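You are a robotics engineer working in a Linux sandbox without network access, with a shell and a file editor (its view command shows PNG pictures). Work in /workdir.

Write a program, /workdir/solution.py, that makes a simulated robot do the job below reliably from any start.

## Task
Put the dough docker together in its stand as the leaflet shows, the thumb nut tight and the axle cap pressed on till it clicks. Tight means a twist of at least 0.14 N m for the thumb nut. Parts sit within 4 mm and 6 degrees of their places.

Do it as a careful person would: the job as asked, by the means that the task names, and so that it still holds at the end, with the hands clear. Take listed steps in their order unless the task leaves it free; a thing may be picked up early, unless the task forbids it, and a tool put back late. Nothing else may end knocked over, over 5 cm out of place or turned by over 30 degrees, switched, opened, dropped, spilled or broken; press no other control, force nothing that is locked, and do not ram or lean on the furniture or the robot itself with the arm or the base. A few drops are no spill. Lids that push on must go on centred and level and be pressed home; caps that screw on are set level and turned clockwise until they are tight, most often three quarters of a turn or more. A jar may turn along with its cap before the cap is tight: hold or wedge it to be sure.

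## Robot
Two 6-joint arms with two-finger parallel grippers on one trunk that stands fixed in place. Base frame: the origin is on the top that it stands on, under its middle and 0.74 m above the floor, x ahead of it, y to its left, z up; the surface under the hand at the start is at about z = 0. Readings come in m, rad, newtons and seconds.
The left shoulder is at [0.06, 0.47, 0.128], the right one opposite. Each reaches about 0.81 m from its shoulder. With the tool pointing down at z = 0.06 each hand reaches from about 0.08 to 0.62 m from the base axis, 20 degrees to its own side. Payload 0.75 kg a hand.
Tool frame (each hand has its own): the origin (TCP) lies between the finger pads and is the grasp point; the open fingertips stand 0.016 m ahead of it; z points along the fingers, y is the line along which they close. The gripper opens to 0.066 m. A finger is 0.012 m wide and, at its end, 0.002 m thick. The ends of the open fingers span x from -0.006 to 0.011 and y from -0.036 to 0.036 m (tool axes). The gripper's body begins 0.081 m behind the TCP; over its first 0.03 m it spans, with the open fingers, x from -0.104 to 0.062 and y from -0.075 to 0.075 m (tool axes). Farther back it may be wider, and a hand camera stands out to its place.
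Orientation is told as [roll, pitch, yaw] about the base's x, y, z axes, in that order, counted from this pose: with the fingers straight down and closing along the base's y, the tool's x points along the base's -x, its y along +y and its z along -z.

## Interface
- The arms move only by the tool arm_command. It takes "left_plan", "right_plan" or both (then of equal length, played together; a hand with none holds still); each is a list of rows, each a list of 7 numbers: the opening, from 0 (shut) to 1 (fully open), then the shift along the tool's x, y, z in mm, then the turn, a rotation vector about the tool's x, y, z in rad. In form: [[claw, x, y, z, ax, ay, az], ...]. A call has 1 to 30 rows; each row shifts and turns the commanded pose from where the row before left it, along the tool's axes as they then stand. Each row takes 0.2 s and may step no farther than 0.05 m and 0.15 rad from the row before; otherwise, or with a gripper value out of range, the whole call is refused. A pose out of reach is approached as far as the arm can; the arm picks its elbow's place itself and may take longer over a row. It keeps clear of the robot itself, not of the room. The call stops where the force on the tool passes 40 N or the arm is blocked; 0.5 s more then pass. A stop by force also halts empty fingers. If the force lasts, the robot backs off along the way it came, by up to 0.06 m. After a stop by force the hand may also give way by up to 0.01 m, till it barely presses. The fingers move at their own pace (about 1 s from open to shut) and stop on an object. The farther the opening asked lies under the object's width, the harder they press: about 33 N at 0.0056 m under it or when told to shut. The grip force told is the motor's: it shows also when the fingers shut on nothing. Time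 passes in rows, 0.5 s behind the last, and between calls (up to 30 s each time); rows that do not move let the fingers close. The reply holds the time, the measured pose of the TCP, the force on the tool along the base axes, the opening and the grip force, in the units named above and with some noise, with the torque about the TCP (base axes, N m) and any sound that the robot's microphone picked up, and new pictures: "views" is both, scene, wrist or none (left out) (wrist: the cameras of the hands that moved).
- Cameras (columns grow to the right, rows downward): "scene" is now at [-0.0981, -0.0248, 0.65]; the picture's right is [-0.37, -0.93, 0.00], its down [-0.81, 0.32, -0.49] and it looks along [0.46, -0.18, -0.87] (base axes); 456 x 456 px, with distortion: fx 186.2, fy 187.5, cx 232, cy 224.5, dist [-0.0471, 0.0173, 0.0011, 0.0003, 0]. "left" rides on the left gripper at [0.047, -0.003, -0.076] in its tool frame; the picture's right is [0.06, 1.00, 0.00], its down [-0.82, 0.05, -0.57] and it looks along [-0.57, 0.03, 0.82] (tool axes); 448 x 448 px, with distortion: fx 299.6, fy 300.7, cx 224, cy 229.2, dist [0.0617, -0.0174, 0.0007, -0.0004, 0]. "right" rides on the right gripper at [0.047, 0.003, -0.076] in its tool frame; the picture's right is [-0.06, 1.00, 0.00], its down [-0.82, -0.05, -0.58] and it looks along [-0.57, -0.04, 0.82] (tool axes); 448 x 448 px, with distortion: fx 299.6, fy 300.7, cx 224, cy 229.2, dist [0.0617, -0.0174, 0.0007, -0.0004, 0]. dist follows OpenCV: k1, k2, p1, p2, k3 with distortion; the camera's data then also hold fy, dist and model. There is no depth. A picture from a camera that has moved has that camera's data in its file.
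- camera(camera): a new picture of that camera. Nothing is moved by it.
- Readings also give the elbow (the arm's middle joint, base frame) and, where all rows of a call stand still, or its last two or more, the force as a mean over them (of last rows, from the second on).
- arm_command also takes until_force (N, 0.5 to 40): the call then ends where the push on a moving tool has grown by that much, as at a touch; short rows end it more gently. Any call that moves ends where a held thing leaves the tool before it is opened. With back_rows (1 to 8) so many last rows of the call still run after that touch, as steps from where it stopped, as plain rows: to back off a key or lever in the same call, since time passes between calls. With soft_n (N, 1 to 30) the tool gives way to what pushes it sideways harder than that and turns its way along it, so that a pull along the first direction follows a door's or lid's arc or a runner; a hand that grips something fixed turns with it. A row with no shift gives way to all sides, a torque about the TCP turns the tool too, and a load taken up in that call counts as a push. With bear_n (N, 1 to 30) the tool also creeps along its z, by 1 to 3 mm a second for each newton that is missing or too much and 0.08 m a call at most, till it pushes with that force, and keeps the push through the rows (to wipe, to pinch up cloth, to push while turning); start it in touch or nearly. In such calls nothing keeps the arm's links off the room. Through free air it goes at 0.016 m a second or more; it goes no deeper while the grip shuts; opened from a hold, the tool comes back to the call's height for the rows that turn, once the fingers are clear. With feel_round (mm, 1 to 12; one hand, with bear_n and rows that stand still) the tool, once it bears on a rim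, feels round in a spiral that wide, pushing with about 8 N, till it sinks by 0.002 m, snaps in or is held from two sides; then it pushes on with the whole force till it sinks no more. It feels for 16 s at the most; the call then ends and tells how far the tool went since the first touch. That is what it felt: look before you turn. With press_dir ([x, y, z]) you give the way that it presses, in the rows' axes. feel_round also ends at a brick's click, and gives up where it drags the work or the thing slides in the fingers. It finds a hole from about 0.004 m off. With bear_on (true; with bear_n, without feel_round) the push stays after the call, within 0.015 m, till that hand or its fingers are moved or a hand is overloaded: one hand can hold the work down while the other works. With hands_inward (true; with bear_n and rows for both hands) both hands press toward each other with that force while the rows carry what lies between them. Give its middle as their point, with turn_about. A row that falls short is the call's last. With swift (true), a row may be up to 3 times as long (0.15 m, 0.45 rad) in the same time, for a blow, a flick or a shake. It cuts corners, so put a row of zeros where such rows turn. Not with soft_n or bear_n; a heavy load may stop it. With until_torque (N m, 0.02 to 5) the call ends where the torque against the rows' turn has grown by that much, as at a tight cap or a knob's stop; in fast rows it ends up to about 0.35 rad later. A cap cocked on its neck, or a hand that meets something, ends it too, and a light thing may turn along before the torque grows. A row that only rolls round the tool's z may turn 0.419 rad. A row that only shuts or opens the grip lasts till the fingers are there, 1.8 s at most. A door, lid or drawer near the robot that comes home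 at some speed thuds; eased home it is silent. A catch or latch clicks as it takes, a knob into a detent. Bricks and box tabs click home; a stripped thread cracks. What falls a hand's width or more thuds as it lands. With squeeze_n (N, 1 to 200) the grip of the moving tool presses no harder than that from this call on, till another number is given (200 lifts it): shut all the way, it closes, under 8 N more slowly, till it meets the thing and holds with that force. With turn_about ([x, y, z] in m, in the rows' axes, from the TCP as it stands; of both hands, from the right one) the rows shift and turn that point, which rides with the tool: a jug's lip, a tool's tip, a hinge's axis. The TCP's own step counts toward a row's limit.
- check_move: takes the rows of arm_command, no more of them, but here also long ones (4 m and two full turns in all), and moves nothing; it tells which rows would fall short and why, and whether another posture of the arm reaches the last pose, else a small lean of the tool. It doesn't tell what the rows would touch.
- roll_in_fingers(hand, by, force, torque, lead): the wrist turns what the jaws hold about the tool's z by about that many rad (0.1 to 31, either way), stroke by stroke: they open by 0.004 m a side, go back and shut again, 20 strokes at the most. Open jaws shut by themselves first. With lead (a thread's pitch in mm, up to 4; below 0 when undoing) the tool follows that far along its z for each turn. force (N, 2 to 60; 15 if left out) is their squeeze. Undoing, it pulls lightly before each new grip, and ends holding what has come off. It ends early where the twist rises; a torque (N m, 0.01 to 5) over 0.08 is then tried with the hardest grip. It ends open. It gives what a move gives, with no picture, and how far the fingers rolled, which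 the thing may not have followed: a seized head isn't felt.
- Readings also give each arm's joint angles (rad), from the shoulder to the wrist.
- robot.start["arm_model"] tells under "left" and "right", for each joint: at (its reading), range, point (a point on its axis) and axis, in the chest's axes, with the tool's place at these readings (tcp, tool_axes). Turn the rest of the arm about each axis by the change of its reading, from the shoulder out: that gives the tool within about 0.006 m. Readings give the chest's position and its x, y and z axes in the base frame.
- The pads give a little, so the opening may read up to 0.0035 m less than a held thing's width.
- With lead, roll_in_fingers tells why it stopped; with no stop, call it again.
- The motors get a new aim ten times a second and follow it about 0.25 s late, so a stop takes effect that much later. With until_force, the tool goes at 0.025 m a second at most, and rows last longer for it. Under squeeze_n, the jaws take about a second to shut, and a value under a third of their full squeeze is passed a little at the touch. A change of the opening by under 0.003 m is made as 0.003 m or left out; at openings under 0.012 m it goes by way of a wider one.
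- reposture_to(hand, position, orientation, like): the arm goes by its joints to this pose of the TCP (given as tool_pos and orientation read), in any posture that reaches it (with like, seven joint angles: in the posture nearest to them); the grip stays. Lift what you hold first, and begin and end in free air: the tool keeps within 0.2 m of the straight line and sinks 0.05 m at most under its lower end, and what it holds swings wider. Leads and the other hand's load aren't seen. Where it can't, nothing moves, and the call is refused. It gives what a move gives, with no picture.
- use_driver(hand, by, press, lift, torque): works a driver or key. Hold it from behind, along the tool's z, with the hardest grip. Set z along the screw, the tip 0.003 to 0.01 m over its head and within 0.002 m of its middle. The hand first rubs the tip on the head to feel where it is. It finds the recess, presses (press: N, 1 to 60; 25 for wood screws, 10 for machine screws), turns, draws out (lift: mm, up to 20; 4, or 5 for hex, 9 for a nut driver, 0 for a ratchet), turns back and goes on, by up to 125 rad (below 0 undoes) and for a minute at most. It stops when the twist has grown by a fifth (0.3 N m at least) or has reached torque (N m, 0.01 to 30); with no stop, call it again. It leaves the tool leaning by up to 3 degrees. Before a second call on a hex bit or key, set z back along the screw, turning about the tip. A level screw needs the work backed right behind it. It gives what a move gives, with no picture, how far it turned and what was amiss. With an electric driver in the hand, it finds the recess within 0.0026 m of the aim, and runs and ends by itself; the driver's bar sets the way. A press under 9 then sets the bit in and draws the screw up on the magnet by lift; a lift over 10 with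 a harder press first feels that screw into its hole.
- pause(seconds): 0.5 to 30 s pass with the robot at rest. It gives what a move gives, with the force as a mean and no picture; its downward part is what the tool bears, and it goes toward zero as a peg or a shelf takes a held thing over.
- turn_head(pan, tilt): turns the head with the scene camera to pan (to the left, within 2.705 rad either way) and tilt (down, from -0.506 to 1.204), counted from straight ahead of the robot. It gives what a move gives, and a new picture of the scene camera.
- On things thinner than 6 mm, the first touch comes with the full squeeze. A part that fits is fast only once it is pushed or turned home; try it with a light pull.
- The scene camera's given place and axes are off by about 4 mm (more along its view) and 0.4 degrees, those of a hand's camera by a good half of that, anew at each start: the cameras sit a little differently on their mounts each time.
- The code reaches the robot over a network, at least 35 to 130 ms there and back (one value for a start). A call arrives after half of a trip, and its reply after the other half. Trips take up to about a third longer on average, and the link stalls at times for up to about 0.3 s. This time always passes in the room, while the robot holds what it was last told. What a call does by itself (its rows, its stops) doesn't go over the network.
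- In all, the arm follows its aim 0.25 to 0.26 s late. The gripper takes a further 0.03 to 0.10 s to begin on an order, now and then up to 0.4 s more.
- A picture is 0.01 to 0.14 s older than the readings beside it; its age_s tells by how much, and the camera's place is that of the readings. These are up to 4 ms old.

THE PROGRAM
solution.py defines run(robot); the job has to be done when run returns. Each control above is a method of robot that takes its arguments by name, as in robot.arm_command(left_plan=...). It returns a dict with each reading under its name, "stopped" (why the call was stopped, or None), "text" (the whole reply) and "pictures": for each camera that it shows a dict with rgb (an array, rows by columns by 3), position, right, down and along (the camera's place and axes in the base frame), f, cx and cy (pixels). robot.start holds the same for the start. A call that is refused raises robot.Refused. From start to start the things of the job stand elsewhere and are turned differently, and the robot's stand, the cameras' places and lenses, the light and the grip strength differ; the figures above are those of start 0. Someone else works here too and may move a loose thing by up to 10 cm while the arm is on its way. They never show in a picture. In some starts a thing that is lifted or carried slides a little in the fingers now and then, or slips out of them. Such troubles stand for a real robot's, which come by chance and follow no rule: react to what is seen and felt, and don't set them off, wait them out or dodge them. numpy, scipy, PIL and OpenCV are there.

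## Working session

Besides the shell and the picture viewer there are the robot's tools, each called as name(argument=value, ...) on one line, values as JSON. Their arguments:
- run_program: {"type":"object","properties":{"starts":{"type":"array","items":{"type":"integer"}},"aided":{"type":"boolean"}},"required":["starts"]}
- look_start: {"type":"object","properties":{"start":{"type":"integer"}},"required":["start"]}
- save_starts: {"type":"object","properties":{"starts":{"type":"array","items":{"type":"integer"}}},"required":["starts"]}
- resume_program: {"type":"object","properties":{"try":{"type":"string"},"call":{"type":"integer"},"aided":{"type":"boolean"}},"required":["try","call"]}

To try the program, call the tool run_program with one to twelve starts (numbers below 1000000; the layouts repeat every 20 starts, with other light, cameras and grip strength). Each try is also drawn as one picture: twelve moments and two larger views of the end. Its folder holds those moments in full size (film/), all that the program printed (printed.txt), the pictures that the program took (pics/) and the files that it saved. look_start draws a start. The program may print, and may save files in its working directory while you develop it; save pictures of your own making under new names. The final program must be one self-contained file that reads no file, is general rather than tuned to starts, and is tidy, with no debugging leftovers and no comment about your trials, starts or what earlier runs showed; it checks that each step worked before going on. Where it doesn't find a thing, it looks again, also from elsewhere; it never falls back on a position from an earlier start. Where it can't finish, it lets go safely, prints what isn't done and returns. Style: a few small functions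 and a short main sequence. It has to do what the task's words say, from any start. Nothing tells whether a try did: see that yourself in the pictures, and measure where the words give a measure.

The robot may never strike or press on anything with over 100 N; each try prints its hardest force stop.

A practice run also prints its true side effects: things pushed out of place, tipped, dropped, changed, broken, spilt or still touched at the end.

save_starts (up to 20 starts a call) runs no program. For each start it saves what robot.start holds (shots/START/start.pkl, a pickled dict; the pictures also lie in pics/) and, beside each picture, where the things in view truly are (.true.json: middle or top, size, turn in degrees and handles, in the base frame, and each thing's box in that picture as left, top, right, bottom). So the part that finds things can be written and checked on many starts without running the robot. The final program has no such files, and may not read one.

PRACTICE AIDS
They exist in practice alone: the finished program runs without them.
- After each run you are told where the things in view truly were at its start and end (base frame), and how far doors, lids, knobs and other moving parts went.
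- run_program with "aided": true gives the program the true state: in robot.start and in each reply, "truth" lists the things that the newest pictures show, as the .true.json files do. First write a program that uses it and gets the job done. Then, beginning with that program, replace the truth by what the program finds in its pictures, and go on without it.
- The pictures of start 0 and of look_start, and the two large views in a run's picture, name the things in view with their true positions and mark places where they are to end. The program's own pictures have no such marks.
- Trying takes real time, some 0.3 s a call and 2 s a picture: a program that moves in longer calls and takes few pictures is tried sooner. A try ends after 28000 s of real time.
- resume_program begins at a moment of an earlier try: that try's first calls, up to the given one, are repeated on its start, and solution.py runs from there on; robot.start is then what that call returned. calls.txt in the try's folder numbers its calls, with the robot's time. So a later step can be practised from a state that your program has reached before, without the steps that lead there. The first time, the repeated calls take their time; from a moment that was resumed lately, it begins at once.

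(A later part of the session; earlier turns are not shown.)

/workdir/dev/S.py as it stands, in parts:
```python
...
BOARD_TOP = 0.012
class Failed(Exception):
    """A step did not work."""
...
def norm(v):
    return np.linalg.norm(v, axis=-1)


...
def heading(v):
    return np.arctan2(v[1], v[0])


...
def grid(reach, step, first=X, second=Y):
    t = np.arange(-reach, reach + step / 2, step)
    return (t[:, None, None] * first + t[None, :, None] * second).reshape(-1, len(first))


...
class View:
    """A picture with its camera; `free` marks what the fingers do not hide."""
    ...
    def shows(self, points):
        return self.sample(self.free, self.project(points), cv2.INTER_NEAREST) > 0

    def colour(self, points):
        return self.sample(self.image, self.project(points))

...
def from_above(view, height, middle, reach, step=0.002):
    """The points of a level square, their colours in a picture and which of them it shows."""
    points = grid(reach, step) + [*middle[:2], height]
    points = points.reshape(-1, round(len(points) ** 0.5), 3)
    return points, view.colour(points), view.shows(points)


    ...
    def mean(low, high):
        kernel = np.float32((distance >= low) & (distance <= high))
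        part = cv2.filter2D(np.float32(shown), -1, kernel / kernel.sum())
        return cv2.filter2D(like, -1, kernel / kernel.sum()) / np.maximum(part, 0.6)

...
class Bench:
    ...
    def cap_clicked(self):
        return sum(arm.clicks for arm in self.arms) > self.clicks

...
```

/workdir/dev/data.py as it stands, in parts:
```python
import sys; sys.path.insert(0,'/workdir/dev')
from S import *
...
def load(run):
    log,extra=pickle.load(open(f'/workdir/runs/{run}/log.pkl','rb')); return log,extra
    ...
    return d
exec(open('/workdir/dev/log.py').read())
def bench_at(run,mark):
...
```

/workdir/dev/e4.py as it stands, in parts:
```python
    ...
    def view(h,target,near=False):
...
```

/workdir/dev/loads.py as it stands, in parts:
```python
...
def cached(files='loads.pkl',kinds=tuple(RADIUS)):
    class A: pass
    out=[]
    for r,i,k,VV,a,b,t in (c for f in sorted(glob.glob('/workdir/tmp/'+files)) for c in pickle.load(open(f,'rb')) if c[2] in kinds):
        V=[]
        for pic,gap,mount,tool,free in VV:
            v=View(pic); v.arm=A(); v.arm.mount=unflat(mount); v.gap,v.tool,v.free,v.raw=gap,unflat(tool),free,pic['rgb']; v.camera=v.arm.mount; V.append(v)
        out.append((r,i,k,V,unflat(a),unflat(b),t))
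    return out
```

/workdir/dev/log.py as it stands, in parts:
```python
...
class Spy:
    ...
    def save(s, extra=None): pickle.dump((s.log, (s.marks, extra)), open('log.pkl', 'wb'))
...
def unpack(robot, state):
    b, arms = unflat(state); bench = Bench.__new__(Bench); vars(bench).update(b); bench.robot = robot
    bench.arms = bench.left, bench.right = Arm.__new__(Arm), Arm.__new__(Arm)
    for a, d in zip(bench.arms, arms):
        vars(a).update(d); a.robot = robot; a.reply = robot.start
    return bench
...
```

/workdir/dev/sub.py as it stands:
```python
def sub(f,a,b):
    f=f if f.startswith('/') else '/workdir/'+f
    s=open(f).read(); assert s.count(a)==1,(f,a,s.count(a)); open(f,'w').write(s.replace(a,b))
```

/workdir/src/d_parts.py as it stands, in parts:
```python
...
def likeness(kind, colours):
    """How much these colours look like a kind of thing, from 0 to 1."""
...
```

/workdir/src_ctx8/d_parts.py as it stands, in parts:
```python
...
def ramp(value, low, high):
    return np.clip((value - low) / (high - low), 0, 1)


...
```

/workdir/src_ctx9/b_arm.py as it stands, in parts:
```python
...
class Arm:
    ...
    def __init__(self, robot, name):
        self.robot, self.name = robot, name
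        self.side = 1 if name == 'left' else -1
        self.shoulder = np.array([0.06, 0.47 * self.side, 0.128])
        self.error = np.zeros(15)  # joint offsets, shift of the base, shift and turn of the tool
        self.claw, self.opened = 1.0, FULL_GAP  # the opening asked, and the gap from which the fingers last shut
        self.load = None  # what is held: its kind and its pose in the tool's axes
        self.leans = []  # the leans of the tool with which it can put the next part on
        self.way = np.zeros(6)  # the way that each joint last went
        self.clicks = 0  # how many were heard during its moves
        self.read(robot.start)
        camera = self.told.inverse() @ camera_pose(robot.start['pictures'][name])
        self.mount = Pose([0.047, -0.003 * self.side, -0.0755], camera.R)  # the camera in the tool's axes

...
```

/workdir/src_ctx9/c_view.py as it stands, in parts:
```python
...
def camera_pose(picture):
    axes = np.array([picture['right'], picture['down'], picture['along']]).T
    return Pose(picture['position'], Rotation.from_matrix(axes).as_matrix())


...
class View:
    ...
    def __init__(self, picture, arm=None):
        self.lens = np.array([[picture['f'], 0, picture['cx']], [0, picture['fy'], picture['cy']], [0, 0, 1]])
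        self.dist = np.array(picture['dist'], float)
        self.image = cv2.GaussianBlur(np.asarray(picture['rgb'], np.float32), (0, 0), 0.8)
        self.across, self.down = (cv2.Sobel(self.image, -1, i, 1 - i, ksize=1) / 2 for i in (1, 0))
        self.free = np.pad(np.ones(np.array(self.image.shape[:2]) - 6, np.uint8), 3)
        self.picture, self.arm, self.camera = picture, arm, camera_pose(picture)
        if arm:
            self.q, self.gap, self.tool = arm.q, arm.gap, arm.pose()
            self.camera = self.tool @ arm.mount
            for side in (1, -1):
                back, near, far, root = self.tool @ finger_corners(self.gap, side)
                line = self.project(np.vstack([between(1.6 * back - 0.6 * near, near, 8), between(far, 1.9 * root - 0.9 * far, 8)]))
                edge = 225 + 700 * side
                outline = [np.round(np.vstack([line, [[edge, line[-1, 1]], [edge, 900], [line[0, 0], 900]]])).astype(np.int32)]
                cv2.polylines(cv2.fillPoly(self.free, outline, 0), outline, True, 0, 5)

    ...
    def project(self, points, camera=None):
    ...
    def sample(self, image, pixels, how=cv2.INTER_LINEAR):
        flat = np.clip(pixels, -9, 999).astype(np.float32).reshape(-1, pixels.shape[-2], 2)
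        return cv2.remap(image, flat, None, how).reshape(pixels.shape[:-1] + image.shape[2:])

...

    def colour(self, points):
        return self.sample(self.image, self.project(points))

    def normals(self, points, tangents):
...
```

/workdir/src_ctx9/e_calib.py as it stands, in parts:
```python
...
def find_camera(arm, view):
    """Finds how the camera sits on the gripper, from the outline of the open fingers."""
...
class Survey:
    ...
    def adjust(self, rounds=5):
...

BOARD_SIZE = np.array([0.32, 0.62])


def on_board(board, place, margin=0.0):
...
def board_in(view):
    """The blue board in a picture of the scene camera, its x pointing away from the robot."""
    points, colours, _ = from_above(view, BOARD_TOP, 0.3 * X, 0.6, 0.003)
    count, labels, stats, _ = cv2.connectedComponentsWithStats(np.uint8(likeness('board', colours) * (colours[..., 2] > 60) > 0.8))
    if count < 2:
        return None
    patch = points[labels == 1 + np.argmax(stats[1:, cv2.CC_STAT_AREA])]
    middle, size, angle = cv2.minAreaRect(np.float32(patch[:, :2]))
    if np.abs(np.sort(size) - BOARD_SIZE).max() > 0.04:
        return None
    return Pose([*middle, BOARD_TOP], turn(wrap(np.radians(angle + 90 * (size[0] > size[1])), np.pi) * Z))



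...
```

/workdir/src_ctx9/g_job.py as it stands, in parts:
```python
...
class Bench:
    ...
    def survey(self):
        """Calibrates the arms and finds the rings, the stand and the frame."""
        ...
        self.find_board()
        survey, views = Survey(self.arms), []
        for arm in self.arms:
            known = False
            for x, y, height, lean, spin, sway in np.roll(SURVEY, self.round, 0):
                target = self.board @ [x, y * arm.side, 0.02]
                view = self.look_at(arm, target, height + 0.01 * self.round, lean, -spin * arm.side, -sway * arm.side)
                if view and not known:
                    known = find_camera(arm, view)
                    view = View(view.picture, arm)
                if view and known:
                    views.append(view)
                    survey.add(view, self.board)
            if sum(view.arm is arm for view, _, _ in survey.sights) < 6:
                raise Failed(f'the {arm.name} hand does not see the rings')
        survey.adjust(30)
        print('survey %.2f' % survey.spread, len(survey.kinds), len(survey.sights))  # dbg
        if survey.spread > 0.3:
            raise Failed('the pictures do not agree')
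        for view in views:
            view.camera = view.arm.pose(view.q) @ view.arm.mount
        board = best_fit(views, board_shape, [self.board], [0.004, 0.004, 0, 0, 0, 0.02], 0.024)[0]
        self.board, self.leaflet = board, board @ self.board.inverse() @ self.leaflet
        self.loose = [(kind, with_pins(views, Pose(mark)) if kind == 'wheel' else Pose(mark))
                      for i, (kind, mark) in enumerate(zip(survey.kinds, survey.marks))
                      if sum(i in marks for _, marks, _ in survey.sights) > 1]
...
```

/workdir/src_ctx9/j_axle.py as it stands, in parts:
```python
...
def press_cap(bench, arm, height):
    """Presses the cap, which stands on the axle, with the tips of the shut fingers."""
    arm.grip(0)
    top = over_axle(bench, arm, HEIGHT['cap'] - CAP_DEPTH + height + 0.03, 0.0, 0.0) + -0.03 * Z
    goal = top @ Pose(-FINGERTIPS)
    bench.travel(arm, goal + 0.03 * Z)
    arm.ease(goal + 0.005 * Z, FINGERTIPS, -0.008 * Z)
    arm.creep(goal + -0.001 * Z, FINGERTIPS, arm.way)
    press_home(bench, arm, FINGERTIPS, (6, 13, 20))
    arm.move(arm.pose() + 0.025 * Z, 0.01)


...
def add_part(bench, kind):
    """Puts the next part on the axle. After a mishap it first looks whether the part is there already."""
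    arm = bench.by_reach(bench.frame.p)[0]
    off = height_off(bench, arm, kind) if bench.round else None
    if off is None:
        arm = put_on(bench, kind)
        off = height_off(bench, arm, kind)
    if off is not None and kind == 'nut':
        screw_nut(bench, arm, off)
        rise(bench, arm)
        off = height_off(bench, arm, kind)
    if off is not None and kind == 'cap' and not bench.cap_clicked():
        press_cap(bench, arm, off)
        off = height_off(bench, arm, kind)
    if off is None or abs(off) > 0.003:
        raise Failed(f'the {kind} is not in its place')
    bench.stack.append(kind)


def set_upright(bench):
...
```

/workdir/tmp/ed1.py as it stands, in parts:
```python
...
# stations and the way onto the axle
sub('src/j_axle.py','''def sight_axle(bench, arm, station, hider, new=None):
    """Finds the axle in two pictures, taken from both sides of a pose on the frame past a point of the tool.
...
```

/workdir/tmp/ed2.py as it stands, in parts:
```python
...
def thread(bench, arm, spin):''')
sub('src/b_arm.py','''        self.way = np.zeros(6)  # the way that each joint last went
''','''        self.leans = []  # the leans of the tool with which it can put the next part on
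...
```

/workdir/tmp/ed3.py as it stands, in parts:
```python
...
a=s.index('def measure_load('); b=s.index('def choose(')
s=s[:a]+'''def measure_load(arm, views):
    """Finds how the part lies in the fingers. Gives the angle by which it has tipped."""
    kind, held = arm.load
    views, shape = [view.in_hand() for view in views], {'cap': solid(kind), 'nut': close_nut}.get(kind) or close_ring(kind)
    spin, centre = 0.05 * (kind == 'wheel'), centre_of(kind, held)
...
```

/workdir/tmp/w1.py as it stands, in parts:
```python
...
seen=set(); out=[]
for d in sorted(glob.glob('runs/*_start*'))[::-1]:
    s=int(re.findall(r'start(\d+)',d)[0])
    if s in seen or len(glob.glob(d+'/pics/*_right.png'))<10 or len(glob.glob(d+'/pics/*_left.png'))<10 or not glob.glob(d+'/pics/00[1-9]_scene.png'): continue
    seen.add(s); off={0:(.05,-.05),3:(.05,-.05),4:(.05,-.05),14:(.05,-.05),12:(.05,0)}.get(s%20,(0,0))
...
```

```bash
cd /workdir && cat > tmp/w2.py <<'E'
import sys,json,re,os; sys.path.insert(0,'/workdir/dev')
from data import *
def pic(path):
    d=json.load(open(path[:-4]+'.json')); d['rgb']=cv2.imread(path)[...,::-1].copy(); return d
def lg(c): return np.log(np.array([c[0],c[2]])/c[1])
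rows=[]
dirs=[(int(d.split('/')[1]),d) for d in glob.glob('shots/1???')]+list({int(re.findall(r'start(\d+)',d)[0]):d for d in sorted(glob.glob('runs/*_start*')) if os.path.exists(d+'/pics/000_left.png') and len(glob.glob(d+'/pics/00[1-9]_scene.png'))}.items())
for s,d in sorted(dirs):
    for cam in ('scene','left','right'):
        p=pic(d+'/pics/000_%s.png'%cam); v=View(p); im=p['rgb'].astype(np.float32); g=im.mean(-1)
        if cam=='scene':
            pts,c,sh=from_above(v,0,.3*X,.42,.01); c=c[sh]+1; cast=np.median(np.log(c[:,::2]/c[:,1:2]),0); br=np.median(c[:,1]); sharp=0
        else:
            fc=np.vstack([v.image[190:230,0:50].reshape(-1,3),v.image[190:230,400:].reshape(-1,3),v.image[380:440,20:40].reshape(-1,3)]); c=np.median(fc,0); cast=.68*lg(c+.5); br=c[1]
        hp=g-cv2.GaussianBlur(g,(0,0),1.5); sm=cv2.GaussianBlur(g,(0,0),2); gr=np.hypot(*np.gradient(sm)); m=(gr<1.)&(sm>60)&(sm<200)
        noise=1.48*np.median(np.abs(hp[m])) if m.sum()>100 else np.nan
        g1=np.hypot(*np.gradient(g)); top=gr>np.percentile(gr,98.5); sharp=np.percentile(g1[top]/gr[top],85)
        rows.append((s,'slr'.index(cam[0]),*cast,br,g.mean(),(im.min(-1)>248).mean(),noise,sharp))
R=np.array(rows); np.save('tmp/cams.npy',R)
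for cams in ((0,),(1,2)):
    A=R[np.isin(R[:,1],cams)]; print('cams',cams,len(A))
    for j,n in enumerate(['r/g','b/g','bright','mean','sat','noise','sharp']):
        o=np.argsort(A[:,2+j]); o=o[~np.isnan(A[o,2+j])]
        print(n,np.nanpercentile(A[:,2+j],[5,50,95]).round(2),'low',' '.join('%d%s:%.2f'%(A[i,0],'slr'[int(A[i,1])],A[i,2+j]) for i in o[:6]),'high',' '.join('%d%s:%.2f'%(A[i,0],'slr'[int(A[i,1])],A[i,2+j]) for i in o[-7:]))
E
python3 tmp/w2.py 2>&1 | tail -20
```

```text
cams (0,) 288
r/g [-0.07 -0.01  0.05] low 1034s:-0.13 1122s:-0.13 1013s:-0.12 1018s:-0.11 1164s:-0.11 1029s:-0.10 high 153s:0.05 1148s:0.05 1192s:0.07 1153s:0.07 1067s:0.08 1001s:0.08 1019s:0.10
b/g [-0.07 -0.02  0.05] low 1019s:-0.10 1140s:-0.10 1148s:-0.10 153s:-0.10 1001s:-0.09 1153s:-0.09 high 1041s:0.06 1051s:0.06 146s:0.07 1034s:0.07 13s:0.07 1168s:0.07 118s:0.07
bright [113.36 133.01 166.81] low 1077s:106.66 12s:107.11 1099s:107.32 1034s:107.90 1053s:108.06 1027s:108.59 high 1170s:174.30 1174s:175.89 1078s:176.80 1023s:179.16 1184s:180.10 115s:186.83 1073s:194.04
mean [ 86.98  98.95 122.52] low 1034s:77.72 1027s:80.28 1099s:80.68 1098s:80.85 25s:81.28 1029s:82.65 high 118s:128.68 136s:129.50 1078s:130.06 1023s:131.78 115s:132.97 1168s:133.58 1073s:150.94
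sat [0.   0.   0.01] low 64s:0.00 67s:0.00 69s:0.00 71s:0.00 73s:0.00 82s:0.00 high 1023s:0.01 1174s:0.01 1187s:0.01 1184s:0.01 115s:0.01 1073s:0.02 1168s:0.03
noise [0.91 1.44 2.3 ] low 87s:0.83 1108s:0.85 1081s:0.86 1011s:0.88 67s:0.88 1136s:0.89 high 1162s:2.43 1145s:2.43 24s:2.43 163s:2.44 1013s:2.48 1186s:2.51 1144s:2.52
sharp [2.8  3.24 3.72] low 112s:2.70 1017s:2.72 1199s:2.74 62s:2.76 1047s:2.76 1009s:2.77 high 1150s:3.75 1001s:3.75 1161s:3.77 1154s:3.78 160s:3.82 1188s:3.84 117s:3.84
cams (1, 2) 576
r/g [-0.02  0.05  0.15] low 1047r:-0.07 1170r:-0.07 1122l:-0.06 165l:-0.06 1081r:-0.05 1105r:-0.05 high 1134l:0.21 1148l:0.21 40l:0.21 1002l:0.23 20l:0.23 86l:0.24 160r:0.26
b/g [-0.14 -0.06  0.03] low 1148l:-0.21 1094l:-0.21 1169l:-0.18 160r:-0.18 29l:-0.17 1120l:-0.17 high 1105r:0.07 1051l:0.07 1196l:0.07 1189l:0.08 1187l:0.08 1147l:0.08 1146l:0.08
bright [15.01 21.89 28.61] low 1029r:11.23 1124l:11.51 1045r:11.64 3l:12.62 129l:12.67 0l:12.81 high 1073l:33.00 112l:33.44 1023l:34.20 1132l:35.69 1152l:38.18 1196l:38.35 1111r:41.15
mean [ 91.14 108.4  130.27] low 1124l:66.97 1164r:78.24 129l:81.20 1013l:81.69 1133r:82.12 1013r:82.19 high 1115l:143.95 66l:144.15 1111r:147.87 1196l:152.02 1191l:152.36 118l:152.50 69l:157.52
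sat [0.   0.   0.04] low 29r:0.00 1044r:0.00 1043r:0.00 27r:0.00 1042l:0.00 28l:0.00 high 1116r:0.06 1105r:0.06 1052r:0.06 28r:0.06 1111r:0.06 1135r:0.08 1196l:0.22
noise [0.68 1.12 2.04] low 1177l:0.60 1019l:0.60 0l:0.63 1026r:0.63 1045l:0.63 1142l:0.63 high 112r:2.16 1188r:2.17 1000r:2.18 1166r:2.19 1198l:2.20 1070r:2.21 1099l:2.25
sharp [2.   2.55 3.18] low 167r:1.81 1121l:1.86 1108r:1.86 1156r:1.88 8r:1.88 128l:1.89 high 3l:3.32 1071l:3.33 120l:3.34 52l:3.34 1142r:3.37 1193l:3.37 1104l:3.40
```

```bash
cd /workdir && grep -n "\.image\|\.colour(" src/*.py | cut -c1-170; python3 - <<'E'
import sys,json,re,os; sys.path.insert(0,'/workdir/dev')
from data import *
def pic(path):
    d=json.load(open(path[:-4]+'.json')); d['rgb']=cv2.imread(path)[...,::-1].copy(); return d
for d in ['runs/032_start160','runs/032_start165','runs/029_start118','runs/032_start167']:
    s=int(re.findall(r'start(\d+)',d)[0]);off={0:(.05,-.05),3:(.05,-.05),4:(.05,-.05),14:(.05,-.05),12:(.05,0)}.get(s%20,(0,0))
    for cam,side in (('left',1),('right',-1)):
        o=[]
        for f in sorted(glob.glob(d+'/pics/*_%s.png'%cam))[1:9]:
            v=View(pic(f)); v.free[170:]=0
            P=grid(1,.04,.14*X,.28*Y)+[.255+off[0],-.05+off[1],.012]
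            c=v.colour(P[None])[0][v.shows(P[None])[0]]
            if len(c)>50: o.append('%d(%d)'%(np.median(c[:,1]),v.image.mean()))
        print(d[-3:],cam,*o)
E
```

```text
src/c_view.py:23:        self.image = cv2.GaussianBlur(np.asarray(picture['rgb'], np.float32), (0, 0), 0.8)
src/c_view.py:24:        self.across, self.down = (cv2.Sobel(self.image, -1, i, 1 - i, ksize=1) / 2 for i in (1, 0))
src/c_view.py:25:        self.free = np.pad(np.ones(np.array(self.image.shape[:2]) - 6, np.uint8), 3)
src/c_view.py:70:        return self.sample(self.image, self.project(points))
src/c_view.py:83:        before, after = ramp(self.sample(self.image, np.array([pixels - 3 * normals, pixels + 3 * normals])).min(-1), 235, 250)
src/d_parts.py:30:    return points, view.colour(points), view.shows(points)
src/d_parts.py:122:    return max(np.sum(likeness(kind, view.colour(points)) * view.shows(points)) / max(view.shows(points).sum(), 10) for view in views)
src/d_parts.py:130:        white, shown = view.colour(points)[..., 0], view.shows(points)
src/d_parts.py:145:            score = score + weight * likeness(kind, view.sample(view.image, pixels)).mean(1)
src/h_frame.py:34:    red = np.sum(likeness('cap', view.colour(along)) * view.shows(along)) / max(view.shows(along).sum(), 4)
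160 left 112(107) 106(103) 103(104) 103(86) 117(111) 103(105) 108(101) 106(86)
160 right 92(111) 102(84) 110(91) 82(74) 107(91) 103(115) 119(104) 91(88)
165 left 94(91) 99(94) 83(83) 102(86) 92(87) 89(94) 92(89) 96(73)
165 right 81(95) 89(83) 110(91) 88(83) 103(85) 90(98) 107(93) 94(84)
118 left 134(134) 164(157) 146(153) 164(143) 159(151) 151(162) 133(129) 156(124)
118 right 113(129) 120(108) 134(109) 114(97) 151(120) 115(118) 146(121) 135(117)
167 left 112(107) 102(101) 99(102) 108(94) 107(100) 99(108) 100(94) 104(83)
167 right 80(98) 86(77) 95(78) 72(63) 100(83) 97(103) 102(84) 90(83)
```

```bash
cd /workdir && python3 - <<'E'
import sys; sys.path.insert(0,'dev')
from sub import sub
sub('src/c_view.py','''        self.picture, self.arm, self.camera = picture, arm, camera_pose(picture)
''','''        self.picture, self.arm, self.camera = picture, arm, camera_pose(picture)
        self.gains = arm.gains if arm else np.ones(3)
''')
sub('src/c_view.py','''    def colour(self, points):
        return self.sample(self.image, self.project(points))
''','''    def colour_at(self, pixels):
        """Colours freed of the camera's cast, as far as they are not overexposed."""
        raw = self.sample(self.image, pixels)
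        return raw * (self.gains + ramp(raw, 235, 255) * np.maximum(1 - self.gains, 0))

    def colour(self, points):
        return self.colour_at(self.project(points))

    def balance(self, points, hue):
        """The gains of red, green and blue that give most of some points the hue they are known to have."""
        seen = self.sample(self.image, self.project(points))[self.shows(points)] + 1
        return hue / np.median(seen / seen[:, 1:2], 0) if len(seen) > 50 else self.gains
''')
sub('src/d_parts.py',"likeness(kind, view.sample(view.image, pixels))","likeness(kind, view.colour_at(pixels))")
sub('src/b_arm.py','''        self.claw, self.opened =''','''        self.gains = np.ones(3)  # the white balance of its camera
        self.claw, self.opened =''')
sub('src/e_calib.py','''BOARD_SIZE = np.array([0.32, 0.62])
''','''BOARD_SIZE = np.array([0.32, 0.62])
BOARD_HUE, TABLE_HUE = np.array([0.73, 1, 1.34]), np.array([0.99, 1, 0.98])
''')
sub('src/e_calib.py','''    points, colours, _ = from_above(view, BOARD_TOP, 0.3 * X, 0.6, 0.003)
''','''    view.gains = view.balance(grid(0.42, 0.01) + 0.3 * X, TABLE_HUE)
    points, colours, _ = from_above(view, BOARD_TOP, 0.3 * X, 0.6, 0.003)
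''')
sub('src/g_job.py','''                    known = find_camera(arm, view)
''','''                    arm.gains = view.balance(self.board @ grid(0.4, 0.02, BOARD_SIZE[0] * X, BOARD_SIZE[1] * Y), BOARD_HUE)
                    known = find_camera(arm, view)
''')
sub('src/g_job.py','''        survey.adjust(30)
''','''        survey.adjust(30)
        print('  gains', self.left.gains, self.right.gains, 'marks', len(survey.kinds), 'spread %.2f' % survey.spread)  # dbg
''')
sub('dev/loads.py',"v=View(pic); v.arm=A();","v=View(pic); v.arm=A(); v.arm.gains=np.ones(3);")
sub('dev/log.py',"vars(a).update(d); a.robot","a.gains = np.ones(3); vars(a).update(d); a.robot")
E
dev/mk.sh dev/log.py dev/full.py; cat > tmp/w3.py <<'E'
import sys,json,re,os; sys.path.insert(0,'/workdir/dev')
from data import *
def pic(path):
    d=json.load(open(path[:-4]+'.json')); d['rgb']=cv2.imread(path)[...,::-1].copy(); return d
# scene: board found on all saved starts?
files=[(int(d.split('/')[1]),d+'/pics/000_scene.png') for d in sorted(glob.glob('shots/1???'))]+[(int(re.findall(r'start(\d+)',f)[0]),f) for f in sorted(glob.glob('runs/03*/pics/00[1-9]_scene.png'))]
E=[];B=[]
for s,f in files:
    off={0:(.05,-.05),3:(.05,-.05),4:(.05,-.05),14:(.05,-.05),12:(.05,0)}.get(s%20,(0,0)); c=np.array([.255+off[0],-.05+off[1],.012])
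    v=View(pic(f)); P=grid(1,.04,.14*X,.28*Y)+c
    def blue(): r,g,b=v.colour(P).T; return np.median((b-r)/(r+g+b+15))
    b0=blue(); b=board_in(v); B.append((b0,blue()))
    if b is None or norm(b.p-c)>.02: print(s,f[-13:],b and (b.p-c).round(3),B[-1])
    else: E.append(np.r_[(b.p-c)[:2],heading(b.R[:,0])])
print(len(E),len(files),np.abs(E).max(0),np.percentile(B,[0,5,50,95,100],axis=0).T)
E
python3 tmp/w3.py
```

```text
1956 solution.py
1001 000_scene.png None (np.float64(0.14339629323583716), np.float64(0.14339629323583716))
1019 000_scene.png None (np.float64(0.13322156214264452), np.float64(0.13322156214264452))
1067 000_scene.png None (np.float64(0.1483839600085506), np.float64(0.1483839600085506))
1110 000_scene.png None (np.float64(0.14820297771717444), np.float64(0.14820297771717444))
153 003_scene.png None (np.float64(0.1479374646009346), np.float64(0.1479374646009346))
222 227 [0.014  0.014  0.0157] [[0.1332 0.1524 0.1964 0.2316 0.267 ]
 [0.1332 0.1524 0.1964 0.2316 0.267 ]]Traceback (most recent call last):
  File "<stdin>", line 23, in <module>
  File "/workdir/dev/sub.py", line 3, in sub
    s=open(f).read(); assert s.count(a)==1,(f,a,s.count(a)); open(f,'w').write(s.replace(a,b))
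                             ^^^^^^^^^^^^^
AssertionError: ('/workdir/src/b_arm.py', '        self.claw, self.opened =', 2)
```

```bash
cd /workdir && python3 - <<'E'
import sys; sys.path.insert(0,'dev')
from sub import sub
sub('src/b_arm.py','''        self.claw, self.opened = 1.0''','''        self.gains = np.ones(3)  # the white balance of its camera
        self.claw, self.opened = 1.0''')
sub('src/e_calib.py','''BOARD_SIZE = np.array([0.32, 0.62])
''','''BOARD_SIZE = np.array([0.32, 0.62])
BOARD_HUE, TABLE_HUE = np.array([0.73, 1, 1.34]), np.array([0.99, 1, 0.98])
''')
sub('src/e_calib.py','''    points, colours, _ = from_above(view, BOARD_TOP, 0.3 * X, 0.6, 0.003)
''','''    view.gains = view.balance(grid(0.42, 0.01) + 0.3 * X, TABLE_HUE)
    points, colours, _ = from_above(view, BOARD_TOP, 0.3 * X, 0.6, 0.003)
''')
sub('src/g_job.py','''                    known = find_camera(arm, view)
''','''                    arm.gains = view.balance(self.board @ grid(0.4, 0.02, BOARD_SIZE[0] * X, BOARD_SIZE[1] * Y), BOARD_HUE)
                    known = find_camera(arm, view)
''')
sub('src/g_job.py','''        survey.adjust(30)
''','''        survey.adjust(30)
        print('  gains', self.left.gains, self.right.gains, 'marks', len(survey.kinds), 'spread %.2f' % survey.spread)  # dbg
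''')
sub('dev/loads.py',"v=View(pic); v.arm=A();","v=View(pic); v.arm=A(); v.arm.gains=np.ones(3);")
sub('dev/log.py',"vars(a).update(d); a.robot","a.gains = np.ones(3); vars(a).update(d); a.robot")
E
dev/mk.sh dev/log.py dev/full.py; python3 tmp/w3.py; grep -n "def bench_at" -A14 dev/data.py
```

```text
1961 solution.py
227 227 [0.0135 0.014  0.0136] [[0.1332 0.1524 0.1964 0.2316 0.267 ]
 [0.1746 0.1819 0.1951 0.2022 0.2082]]
93:def bench_at(run,mark):
94-    log,(marks,_)=load(run); n,st=marks[mark]; return log,unpack(Fake(log),st),n
95-def run_views(run,mark,lo=0,hi=None):
96-    log,b,n=bench_at(run,mark); return log,b,list(views_of(log,{'left':b.left,'right':b.right},lo,hi))
97-_bench_at=bench_at
98:def bench_at(run,mark):
99-    log,b,n=_bench_at(run,mark)
100-    if not hasattr(b,'leaflet'):
101-        v=View([r for nme,k,r in log if nme=='turn_head'][0]['pictures']['scene']); board=board_in(v); L=leaflet_in(v,board)
102-        m=load(run)[1][0]['survey'][0]; q=[a.q for a in b.arms]; V=list(views_of(log,{'left':b.left,'right':b.right},0,m+1))
103-        b.board=best_fit(V,board_shape,[board],[0.004, 0.004, 0, 0, 0, 0.02], 0.024)[0]; b.leaflet=b.board@board.inverse()@L
104-        for a in b.arms: a.read(log[n][2])
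105-    return log,b,n
```

```bash
cd /workdir && python3 - <<'E'
import cv2,glob,numpy as np
ims=[]
for s,n in ((168,20),(169,30)):
    f=sorted(glob.glob('runs/032_start%d/pics/*_*t.png'%s),key=lambda x:int(x.split('/')[-1].split('_')[0]))[-n:]
    for x in f:
        im=cv2.resize(cv2.imread(x)[::-1,::-1][130:,65:383],(190,190)); cv2.putText(im,'%d %s'%(s,x.split('/')[-1][:-4]),(3,12),0,.42,(0,255,255)); ims.append(im)
cv2.imwrite('tmp/o.png',np.vstack([np.hstack(ims[i:i+10]) for i in range(0,50,10)]))
E
```

```text
(no output)
```

View /workdir/tmp/o.png

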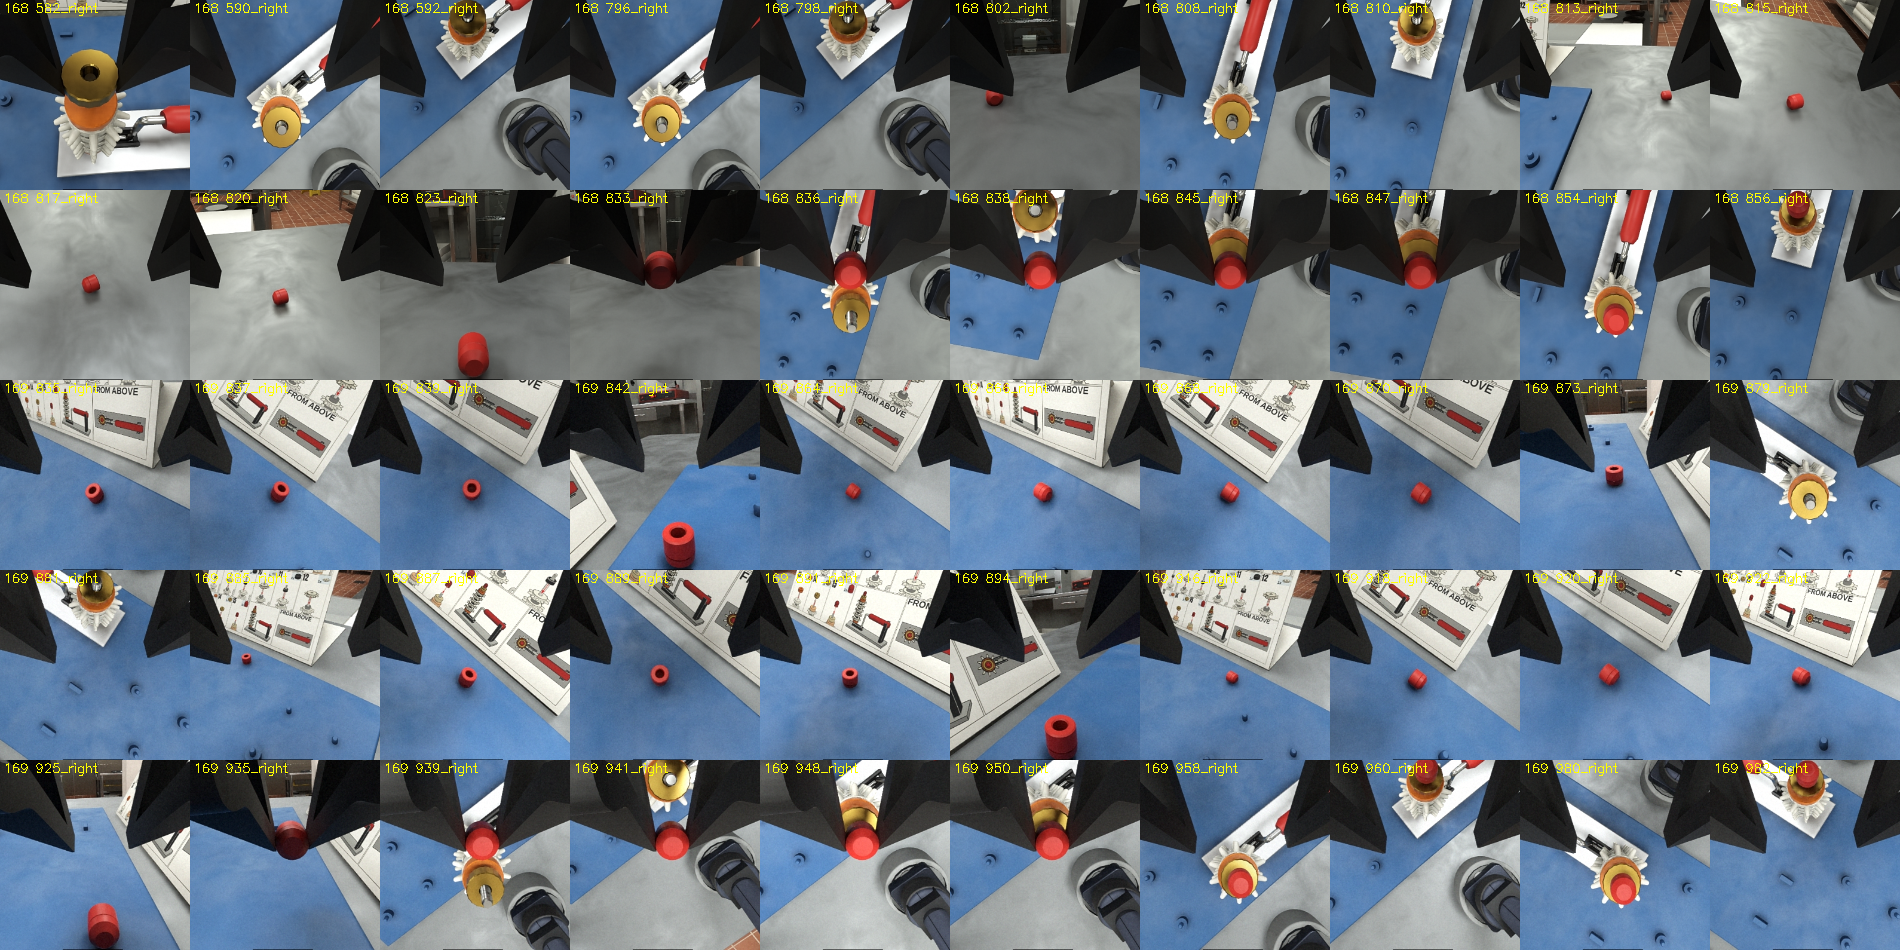

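```bash
cd /workdir && for d in runs/02[4-9]_* runs/03[01]_*; do if grep -q "ALL DONE" $d/printed.txt 2>/dev/null; then echo -n "$(basename $d | sed s/_start/:/) snap$(grep -c 'heard: snap' $d/printed.txt) [$(grep -E 'on axle cap|heard: snap|  press' $d/printed.txt | sed -E 's/.*on axle cap \[ *[-0-9.]+ +[-0-9.]+ +([-0-9.]+) *\].*/h\1/; s/.*heard: snap.*/SNAP/; s/.*press \[ *[-0-9.]+ +[-0-9.]+ +([-0-9.]+) *\].*/p\1/' | tr '\n' ' ')]"; echo; fi; done | cut -c1-120 | column -c 200; tail -45 runs/032_start169/calls.txt | head -3
```

```text
875 1818.1 s arm_command
876 1818.9 s arm_command
877 1821.8 s arm_commandbash: column: command not found
```

```bash
cd /workdir && for d in runs/02[4-9]_* runs/03[01]_*; do if grep -q "ALL DONE" $d/printed.txt 2>/dev/null; then echo -n "$(basename $d | sed s/_start/:/) [$(grep -E 'on axle cap|heard: snap|  press' $d/printed.txt | sed -E 's/.*on axle cap \[ *[-0-9.]+ +[-0-9.]+ +([-0-9.]+) *\].*/h\1/; s/.*heard: snap.*/SNAP/; s/.*press \[ *[-0-9.]+ +[-0-9.]+ +([-0-9.]+) *\].*/p\1/' | tr '\n' ' ')]"; echo; fi; done | cut -c1-100 | paste - - 
```

```text
025:40 [SNAP p-5. h-0.1 ]	025:43 [h0.1 h-0.4 h-0.7 h-0.6 h-1.5 SNAP p-5. h1.6 ]
025:52 [SNAP p-5. h1.1 ]	025:54 [SNAP p-5. h1.6 ]
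025:56 [p-5. SNAP p-8. h-0.2 ]	026:61 [h-0.3 SNAP p-5. h-0.8 ]
026:63 [SNAP p-5. h1.3 ]	026:65 [SNAP p-5. h0.6 ]
026:67 [SNAP p-5. h0.7 ]	026:69 [SNAP p-5. h0.2 ]
026:70 [SNAP p-5. h0.7 ]	026:73 [h-0.8 SNAP p-5. h0.4 ]
027:83 [SNAP p-5. h0.5 ]	027:87 [SNAP p-5. h1.7 ]
027:88 [h-0.3 SNAP p-5. h0.1 ]	027:89 [SNAP p-5. h-0.2 ]
027:90 [SNAP p-5. h0.4 ]	027:94 [SNAP p-5. h1.5 ]
028:100 [SNAP p-5. h-0.9 ]	028:101 [SNAP p-5. h0.4 ]
028:104 [SNAP p-5. h-0.3 ]	028:112 [SNAP p-5. h2.1 ]
029:102 [SNAP p-5. h0.4 ]	029:106 [h-0.1 SNAP p-5. h0.3 ]
029:111 [p-5. SNAP p-8. h0.8 ]	029:115 [SNAP p-5. h0.9 ]
029:118 [SNAP p-5. h0.5 ]	030:120 [SNAP p-5. h-0.5 ]
030:123 [SNAP p-5. h0.3 ]	030:126 [h-2.2 h-0.5 SNAP p-5. h1. ]
030:128 [h-0.3 SNAP p-5. h0.4 ]	030:129 [SNAP p-5. h1.3 ]
030:130 [SNAP p-5. h0.3 ]	030:132 [SNAP p-5. h1.6 ]
030:134 [SNAP p-5. h0.3 ]	030:136 [h0.1 SNAP p-5. h-0.1 ]
030:139 [p-5. p-8. p-11. SNAP h-0.7 ]	031:141 [SNAP p-5. h0.2 ]
031:143 [SNAP p-5. h1.6 ]	031:146 [SNAP p-5. h0.6 ]
031:147 [p-5. SNAP p-8. h1. ]	031:149 [SNAP p-5. h-0.5 ]
031:153 [SNAP p-5. h-0.2 ]	
```

```bash
cd /workdir && python3 - <<'E'
import sys; sys.path.insert(0,'dev')
from sub import sub
sub('src/j_axle.py','''        raise Failed(f'the {kind} is not in its place')
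''','''        raise Failed(f'the {kind} is not in its place')
    if kind == 'cap' and not bench.cap_clicked():
        raise Failed('the cap has not clicked')
''')
sub('src/j_axle.py','(6, 13, 20))','(6, 13, 20, 27))')
E
printf "FAULTS['use']=False\n" > tmp/nof.py; dev/mk.sh dev/log.py dev/full.py tmp/nof.py
```

```text
1964 solution.py
```

run_program(starts=[160,1019,1148,1073,1196,1111,1034,1029,1108,1070], aided=true)

```text
start 160: the program ran to its end; ended at 1690 s after 861 calls; force stops 0; side effects: none; picture: runs/043_start160/film.png
truly, at the start (base frame, m): docker frame middle [0.369, -0.104, 0.024], turned -90.0 degrees; end disc middle [0.31, -0.3, 0.025], turned -90.0 degrees; pin wheel middle [0.195, 0.162, 0.026], turned -90.0 degrees; spacer middle [0.185, -0.305, 0.025], turned -90.0 degrees; pin wheel middle [0.195, 0.072, 0.026], turned -90.0 degrees; spacer middle [0.185, -0.368, 0.025], turned -90.0 degrees; pin wheel middle [0.285, 0.162, 0.026], turned -90.0 degrees; spacer middle [0.245, -0.305, 0.025], turned -90.0 degrees; pin wheel middle [0.285, 0.072, 0.026], turned -90.0 degrees; spacer middle [0.245, -0.368, 0.025], turned -90.0 degrees; pin wheel middle [0.365, 0.117, 0.026], turned -90.0 degrees; end disc middle [0.31, -0.372, 0.025], turned -90.0 degrees; thumb nut middle [0.453, -0.254, 0.019], turned 156.0 degrees; axle cap middle [0.453, -0.367, 0.021], turned 170.0 degrees; docker stand middle [0.22, -0.13, 0.064], turned -90.0 degrees; docker drying board middle [0.305, -0.1, 0.014], turned -90.0 degrees
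truly, at the end (base frame, m): docker frame middle [0.22, -0.144, 0.11], turned -91.0 degrees; end disc middle [0.221, -0.055, 0.16], turned -164.0 degrees; pin wheel middle [0.221, -0.054, 0.062], turned -73.0 degrees; pin wheel middle [0.221, -0.054, 0.105], turned -39.0 degrees; pin wheel middle [0.221, -0.054, 0.084], turned -106.0 degrees; pin wheel middle [0.221, -0.054, 0.127], turned -38.0 degrees; pin wheel middle [0.221, -0.054, 0.149], turned 178.0 degrees; thumb nut middle [0.222, -0.055, 0.174], turned -15.0 degrees; axle cap middle [0.222, -0.055, 0.195], turned -158.0 degrees; docker stand middle [0.22, -0.13, 0.064], turned -90.0 degrees; docker drying board middle [0.305, -0.1, 0.014], turned -90.0 degrees
tipped 0.00
  load [ 0. -0.  0.] [-0.1 -0.   0. ] share 0.79 0.90
  before [-0.3 -0.6  3.6] depth 0.009 inside 6.9 tipped 0.00
  [829] heard: snap
   press [ 0. -0. -5.] [-2.8, -6.4, 8.0] [  1. -11.   6.  -1. -12.   8.]
  tip [-2.3  0.9  0. ] 0.85
  on axle cap [-0.2 -0.3  0.1] share 0.79 colour 1.00 under 0.56
mark ring13 838 t=1643
  tip [1.8 0.9 0. ] 0.78
mark set_upright 859 t=1682
ALL DONE
                                                                                                                                                                                                                                                                                                                                                                                                                                                                                                                                                                                                                                                                                                                                                                                                                                                                                                                                                                                                                                                                                                                                                                                                                                                                                                                 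                                                                                                                                                                                                                                                                                                                                                                                                                                                                                                                                                                                                                                                                                                                                                                                                                                                                   .

start 1019: the program ran to its end; ended at 1650 s after 837 calls; force stops 0; side effects: none; picture: runs/043_start1019/film.png
truly, at the start (base frame, m): docker frame middle [0.319, -0.054, 0.024], turned -90.0 degrees; end disc middle [0.26, -0.25, 0.025], turned -90.0 degrees; pin wheel middle [0.145, 0.212, 0.026], turned -90.0 degrees; spacer middle [0.135, -0.255, 0.025], turned -90.0 degrees; pin wheel middle [0.145, 0.122, 0.026], turned -90.0 degrees; spacer middle [0.135, -0.318, 0.025], turned -90.0 degrees; pin wheel middle [0.235, 0.212, 0.026], turned -90.0 degrees; spacer middle [0.195, -0.255, 0.025], turned -90.0 degrees; pin wheel middle [0.235, 0.122, 0.026], turned -90.0 degrees; spacer middle [0.195, -0.318, 0.025], turned -90.0 degrees; pin wheel middle [0.315, 0.167, 0.026], turned -90.0 degrees; end disc middle [0.26, -0.322, 0.025], turned -90.0 degrees; thumb nut middle [0.398, -0.26, 0.019], turned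 25.0 degrees; axle cap middle [0.209, -0.357, 0.021], turned -119.0 degrees; docker stand middle [0.17, -0.08, 0.064], turned -90.0 degrees; docker drying board middle [0.255, -0.05, 0.014], turned -90.0 degrees
truly, at the end (base frame, m): docker frame middle [0.17, -0.094, 0.11], turned -91.0 degrees; end disc middle [0.172, -0.004, 0.16], turned -160.0 degrees; pin wheel middle [0.171, -0.004, 0.062], turned -73.0 degrees; pin wheel middle [0.171, -0.005, 0.105], turned -2.0 degrees; pin wheel middle [0.171, -0.005, 0.084], turned -111.0 degrees; pin wheel middle [0.172, -0.004, 0.127], turned -72.0 degrees; pin wheel middle [0.172, -0.004, 0.149], turned -178.0 degrees; thumb nut middle [0.172, -0.005, 0.174], turned 69.0 degrees; axle cap middle [0.172, -0.005, 0.195], turned -84.0 degrees; docker stand middle [0.17, -0.079, 0.064], turned -90.0 degrees; docker drying board middle [0.255, -0.05, 0.014], turned -90.0 degrees
 -0.2  4. ] depth 0.004 inside 2.8 tipped 0.00
  load [-0.  0.  0.] [ 0.  -0.1 -0. ] share 0.66 0.63
  before [-0.2 -0.2  4. ] depth 0.009 inside 8.3 tipped 0.00
  [827] heard: snap
   press [ 0. -0. -5.] [1.2, 1.4, 14.2] [ 1. -5. -3. -2. -2.  1.]
  tip [0.5 0.9 0. ] 0.77
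  on axle cap [ 0.1 -0.5 -1.2] share 0.71 colour 1.00 under 0.56
mark ring13 836 t=1646
mark set_upright 836 t=1646
ALL DONE
                                                                                                                                                                                                                                                                                                                                                                                                                                                                                                                                                                                                                                                                                                                                                                                                                                                                                                                                                                                                                                                                                                                                                                                                                                                                                                                                                                                                                                                                                                                                                                                                                                                                                                                                                                                                                                                                                                                                                                                                                                                                                                                                                                                    .

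start 1148: the program ran to its end; ended at 1595 s after 783 calls; force stops 0; side effects: none; picture: runs/043_start1148/film.png
truly, at the start (base frame, m): docker frame middle [0.319, -0.054, 0.024], turned -90.0 degrees; end disc middle [0.26, -0.25, 0.025], turned -90.0 degrees; pin wheel middle [0.145, 0.212, 0.026], turned -90.0 degrees; spacer middle [0.135, -0.255, 0.025], turned -90.0 degrees; pin wheel middle [0.145, 0.122, 0.026], turned -90.0 degrees; spacer middle [0.135, -0.318, 0.025], turned -90.0 degrees; pin wheel middle [0.235, 0.212, 0.026], turned -90.0 degrees; spacer middle [0.195, -0.255, 0.025], turned -90.0 degrees; pin wheel middle [0.235, 0.122, 0.026], turned -90.0 degrees; spacer middle [0.195, -0.318, 0.025], turned -90.0 degrees; pin wheel middle [0.315, 0.167, 0.026], turned -90.0 degrees; end disc middle [0.26, -0.322, 0.025], turned -90.0 degrees; thumb nut middle [0.322, -0.231, 0.019], turned -34.0 degrees; axle cap middle [0.365, -0.414, 0.009], turned 178.0 degrees
truly, at the end (base frame, m): docker frame middle [0.17, -0.095, 0.11], turned -91.0 degrees; end disc middle [0.171, -0.006, 0.16], turned -162.0 degrees; pin wheel middle [0.171, -0.006, 0.062], turned -73.0 degrees; pin wheel middle [0.171, -0.005, 0.105], turned -72.0 degrees; pin wheel middle [0.171, -0.006, 0.084], turned -107.0 degrees; pin wheel middle [0.171, -0.005, 0.127], turned -72.0 degrees; pin wheel middle [0.171, -0.006, 0.149], turned 72.0 degrees; thumb nut middle [0.171, -0.006, 0.174], turned -137.0 degrees; axle cap middle [0.171, -0.006, 0.195], turned -171.0 degrees; docker stand middle [0.17, -0.08, 0.064], turned -90.0 degrees; docker drying board middle [0.255, -0.05, 0.014], turned -90.0 degrees
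  1.6] depth 0.004 inside 3.0 tipped 0.00
  load [-0.  0.  0.] [-0.  0. -0.] share 1.00 1.00
  before [ 0.2 -0.3  1.6] depth 0.009 inside 8.5 tipped 0.00
  [773] heard: snap
   press [-0.  0. -5.] [0.0, 9.2, 8.2] [  0.  -8. -10.  31.  -1.  -2.]
  tip [-0.  -0.4  0. ] 0.66
  on axle cap [-0.  -0.2  0.2] share 0.55 colour 1.00 under 0.62
mark ring13 782 t=1590
mark set_upright 782 t=1590
ALL DONE
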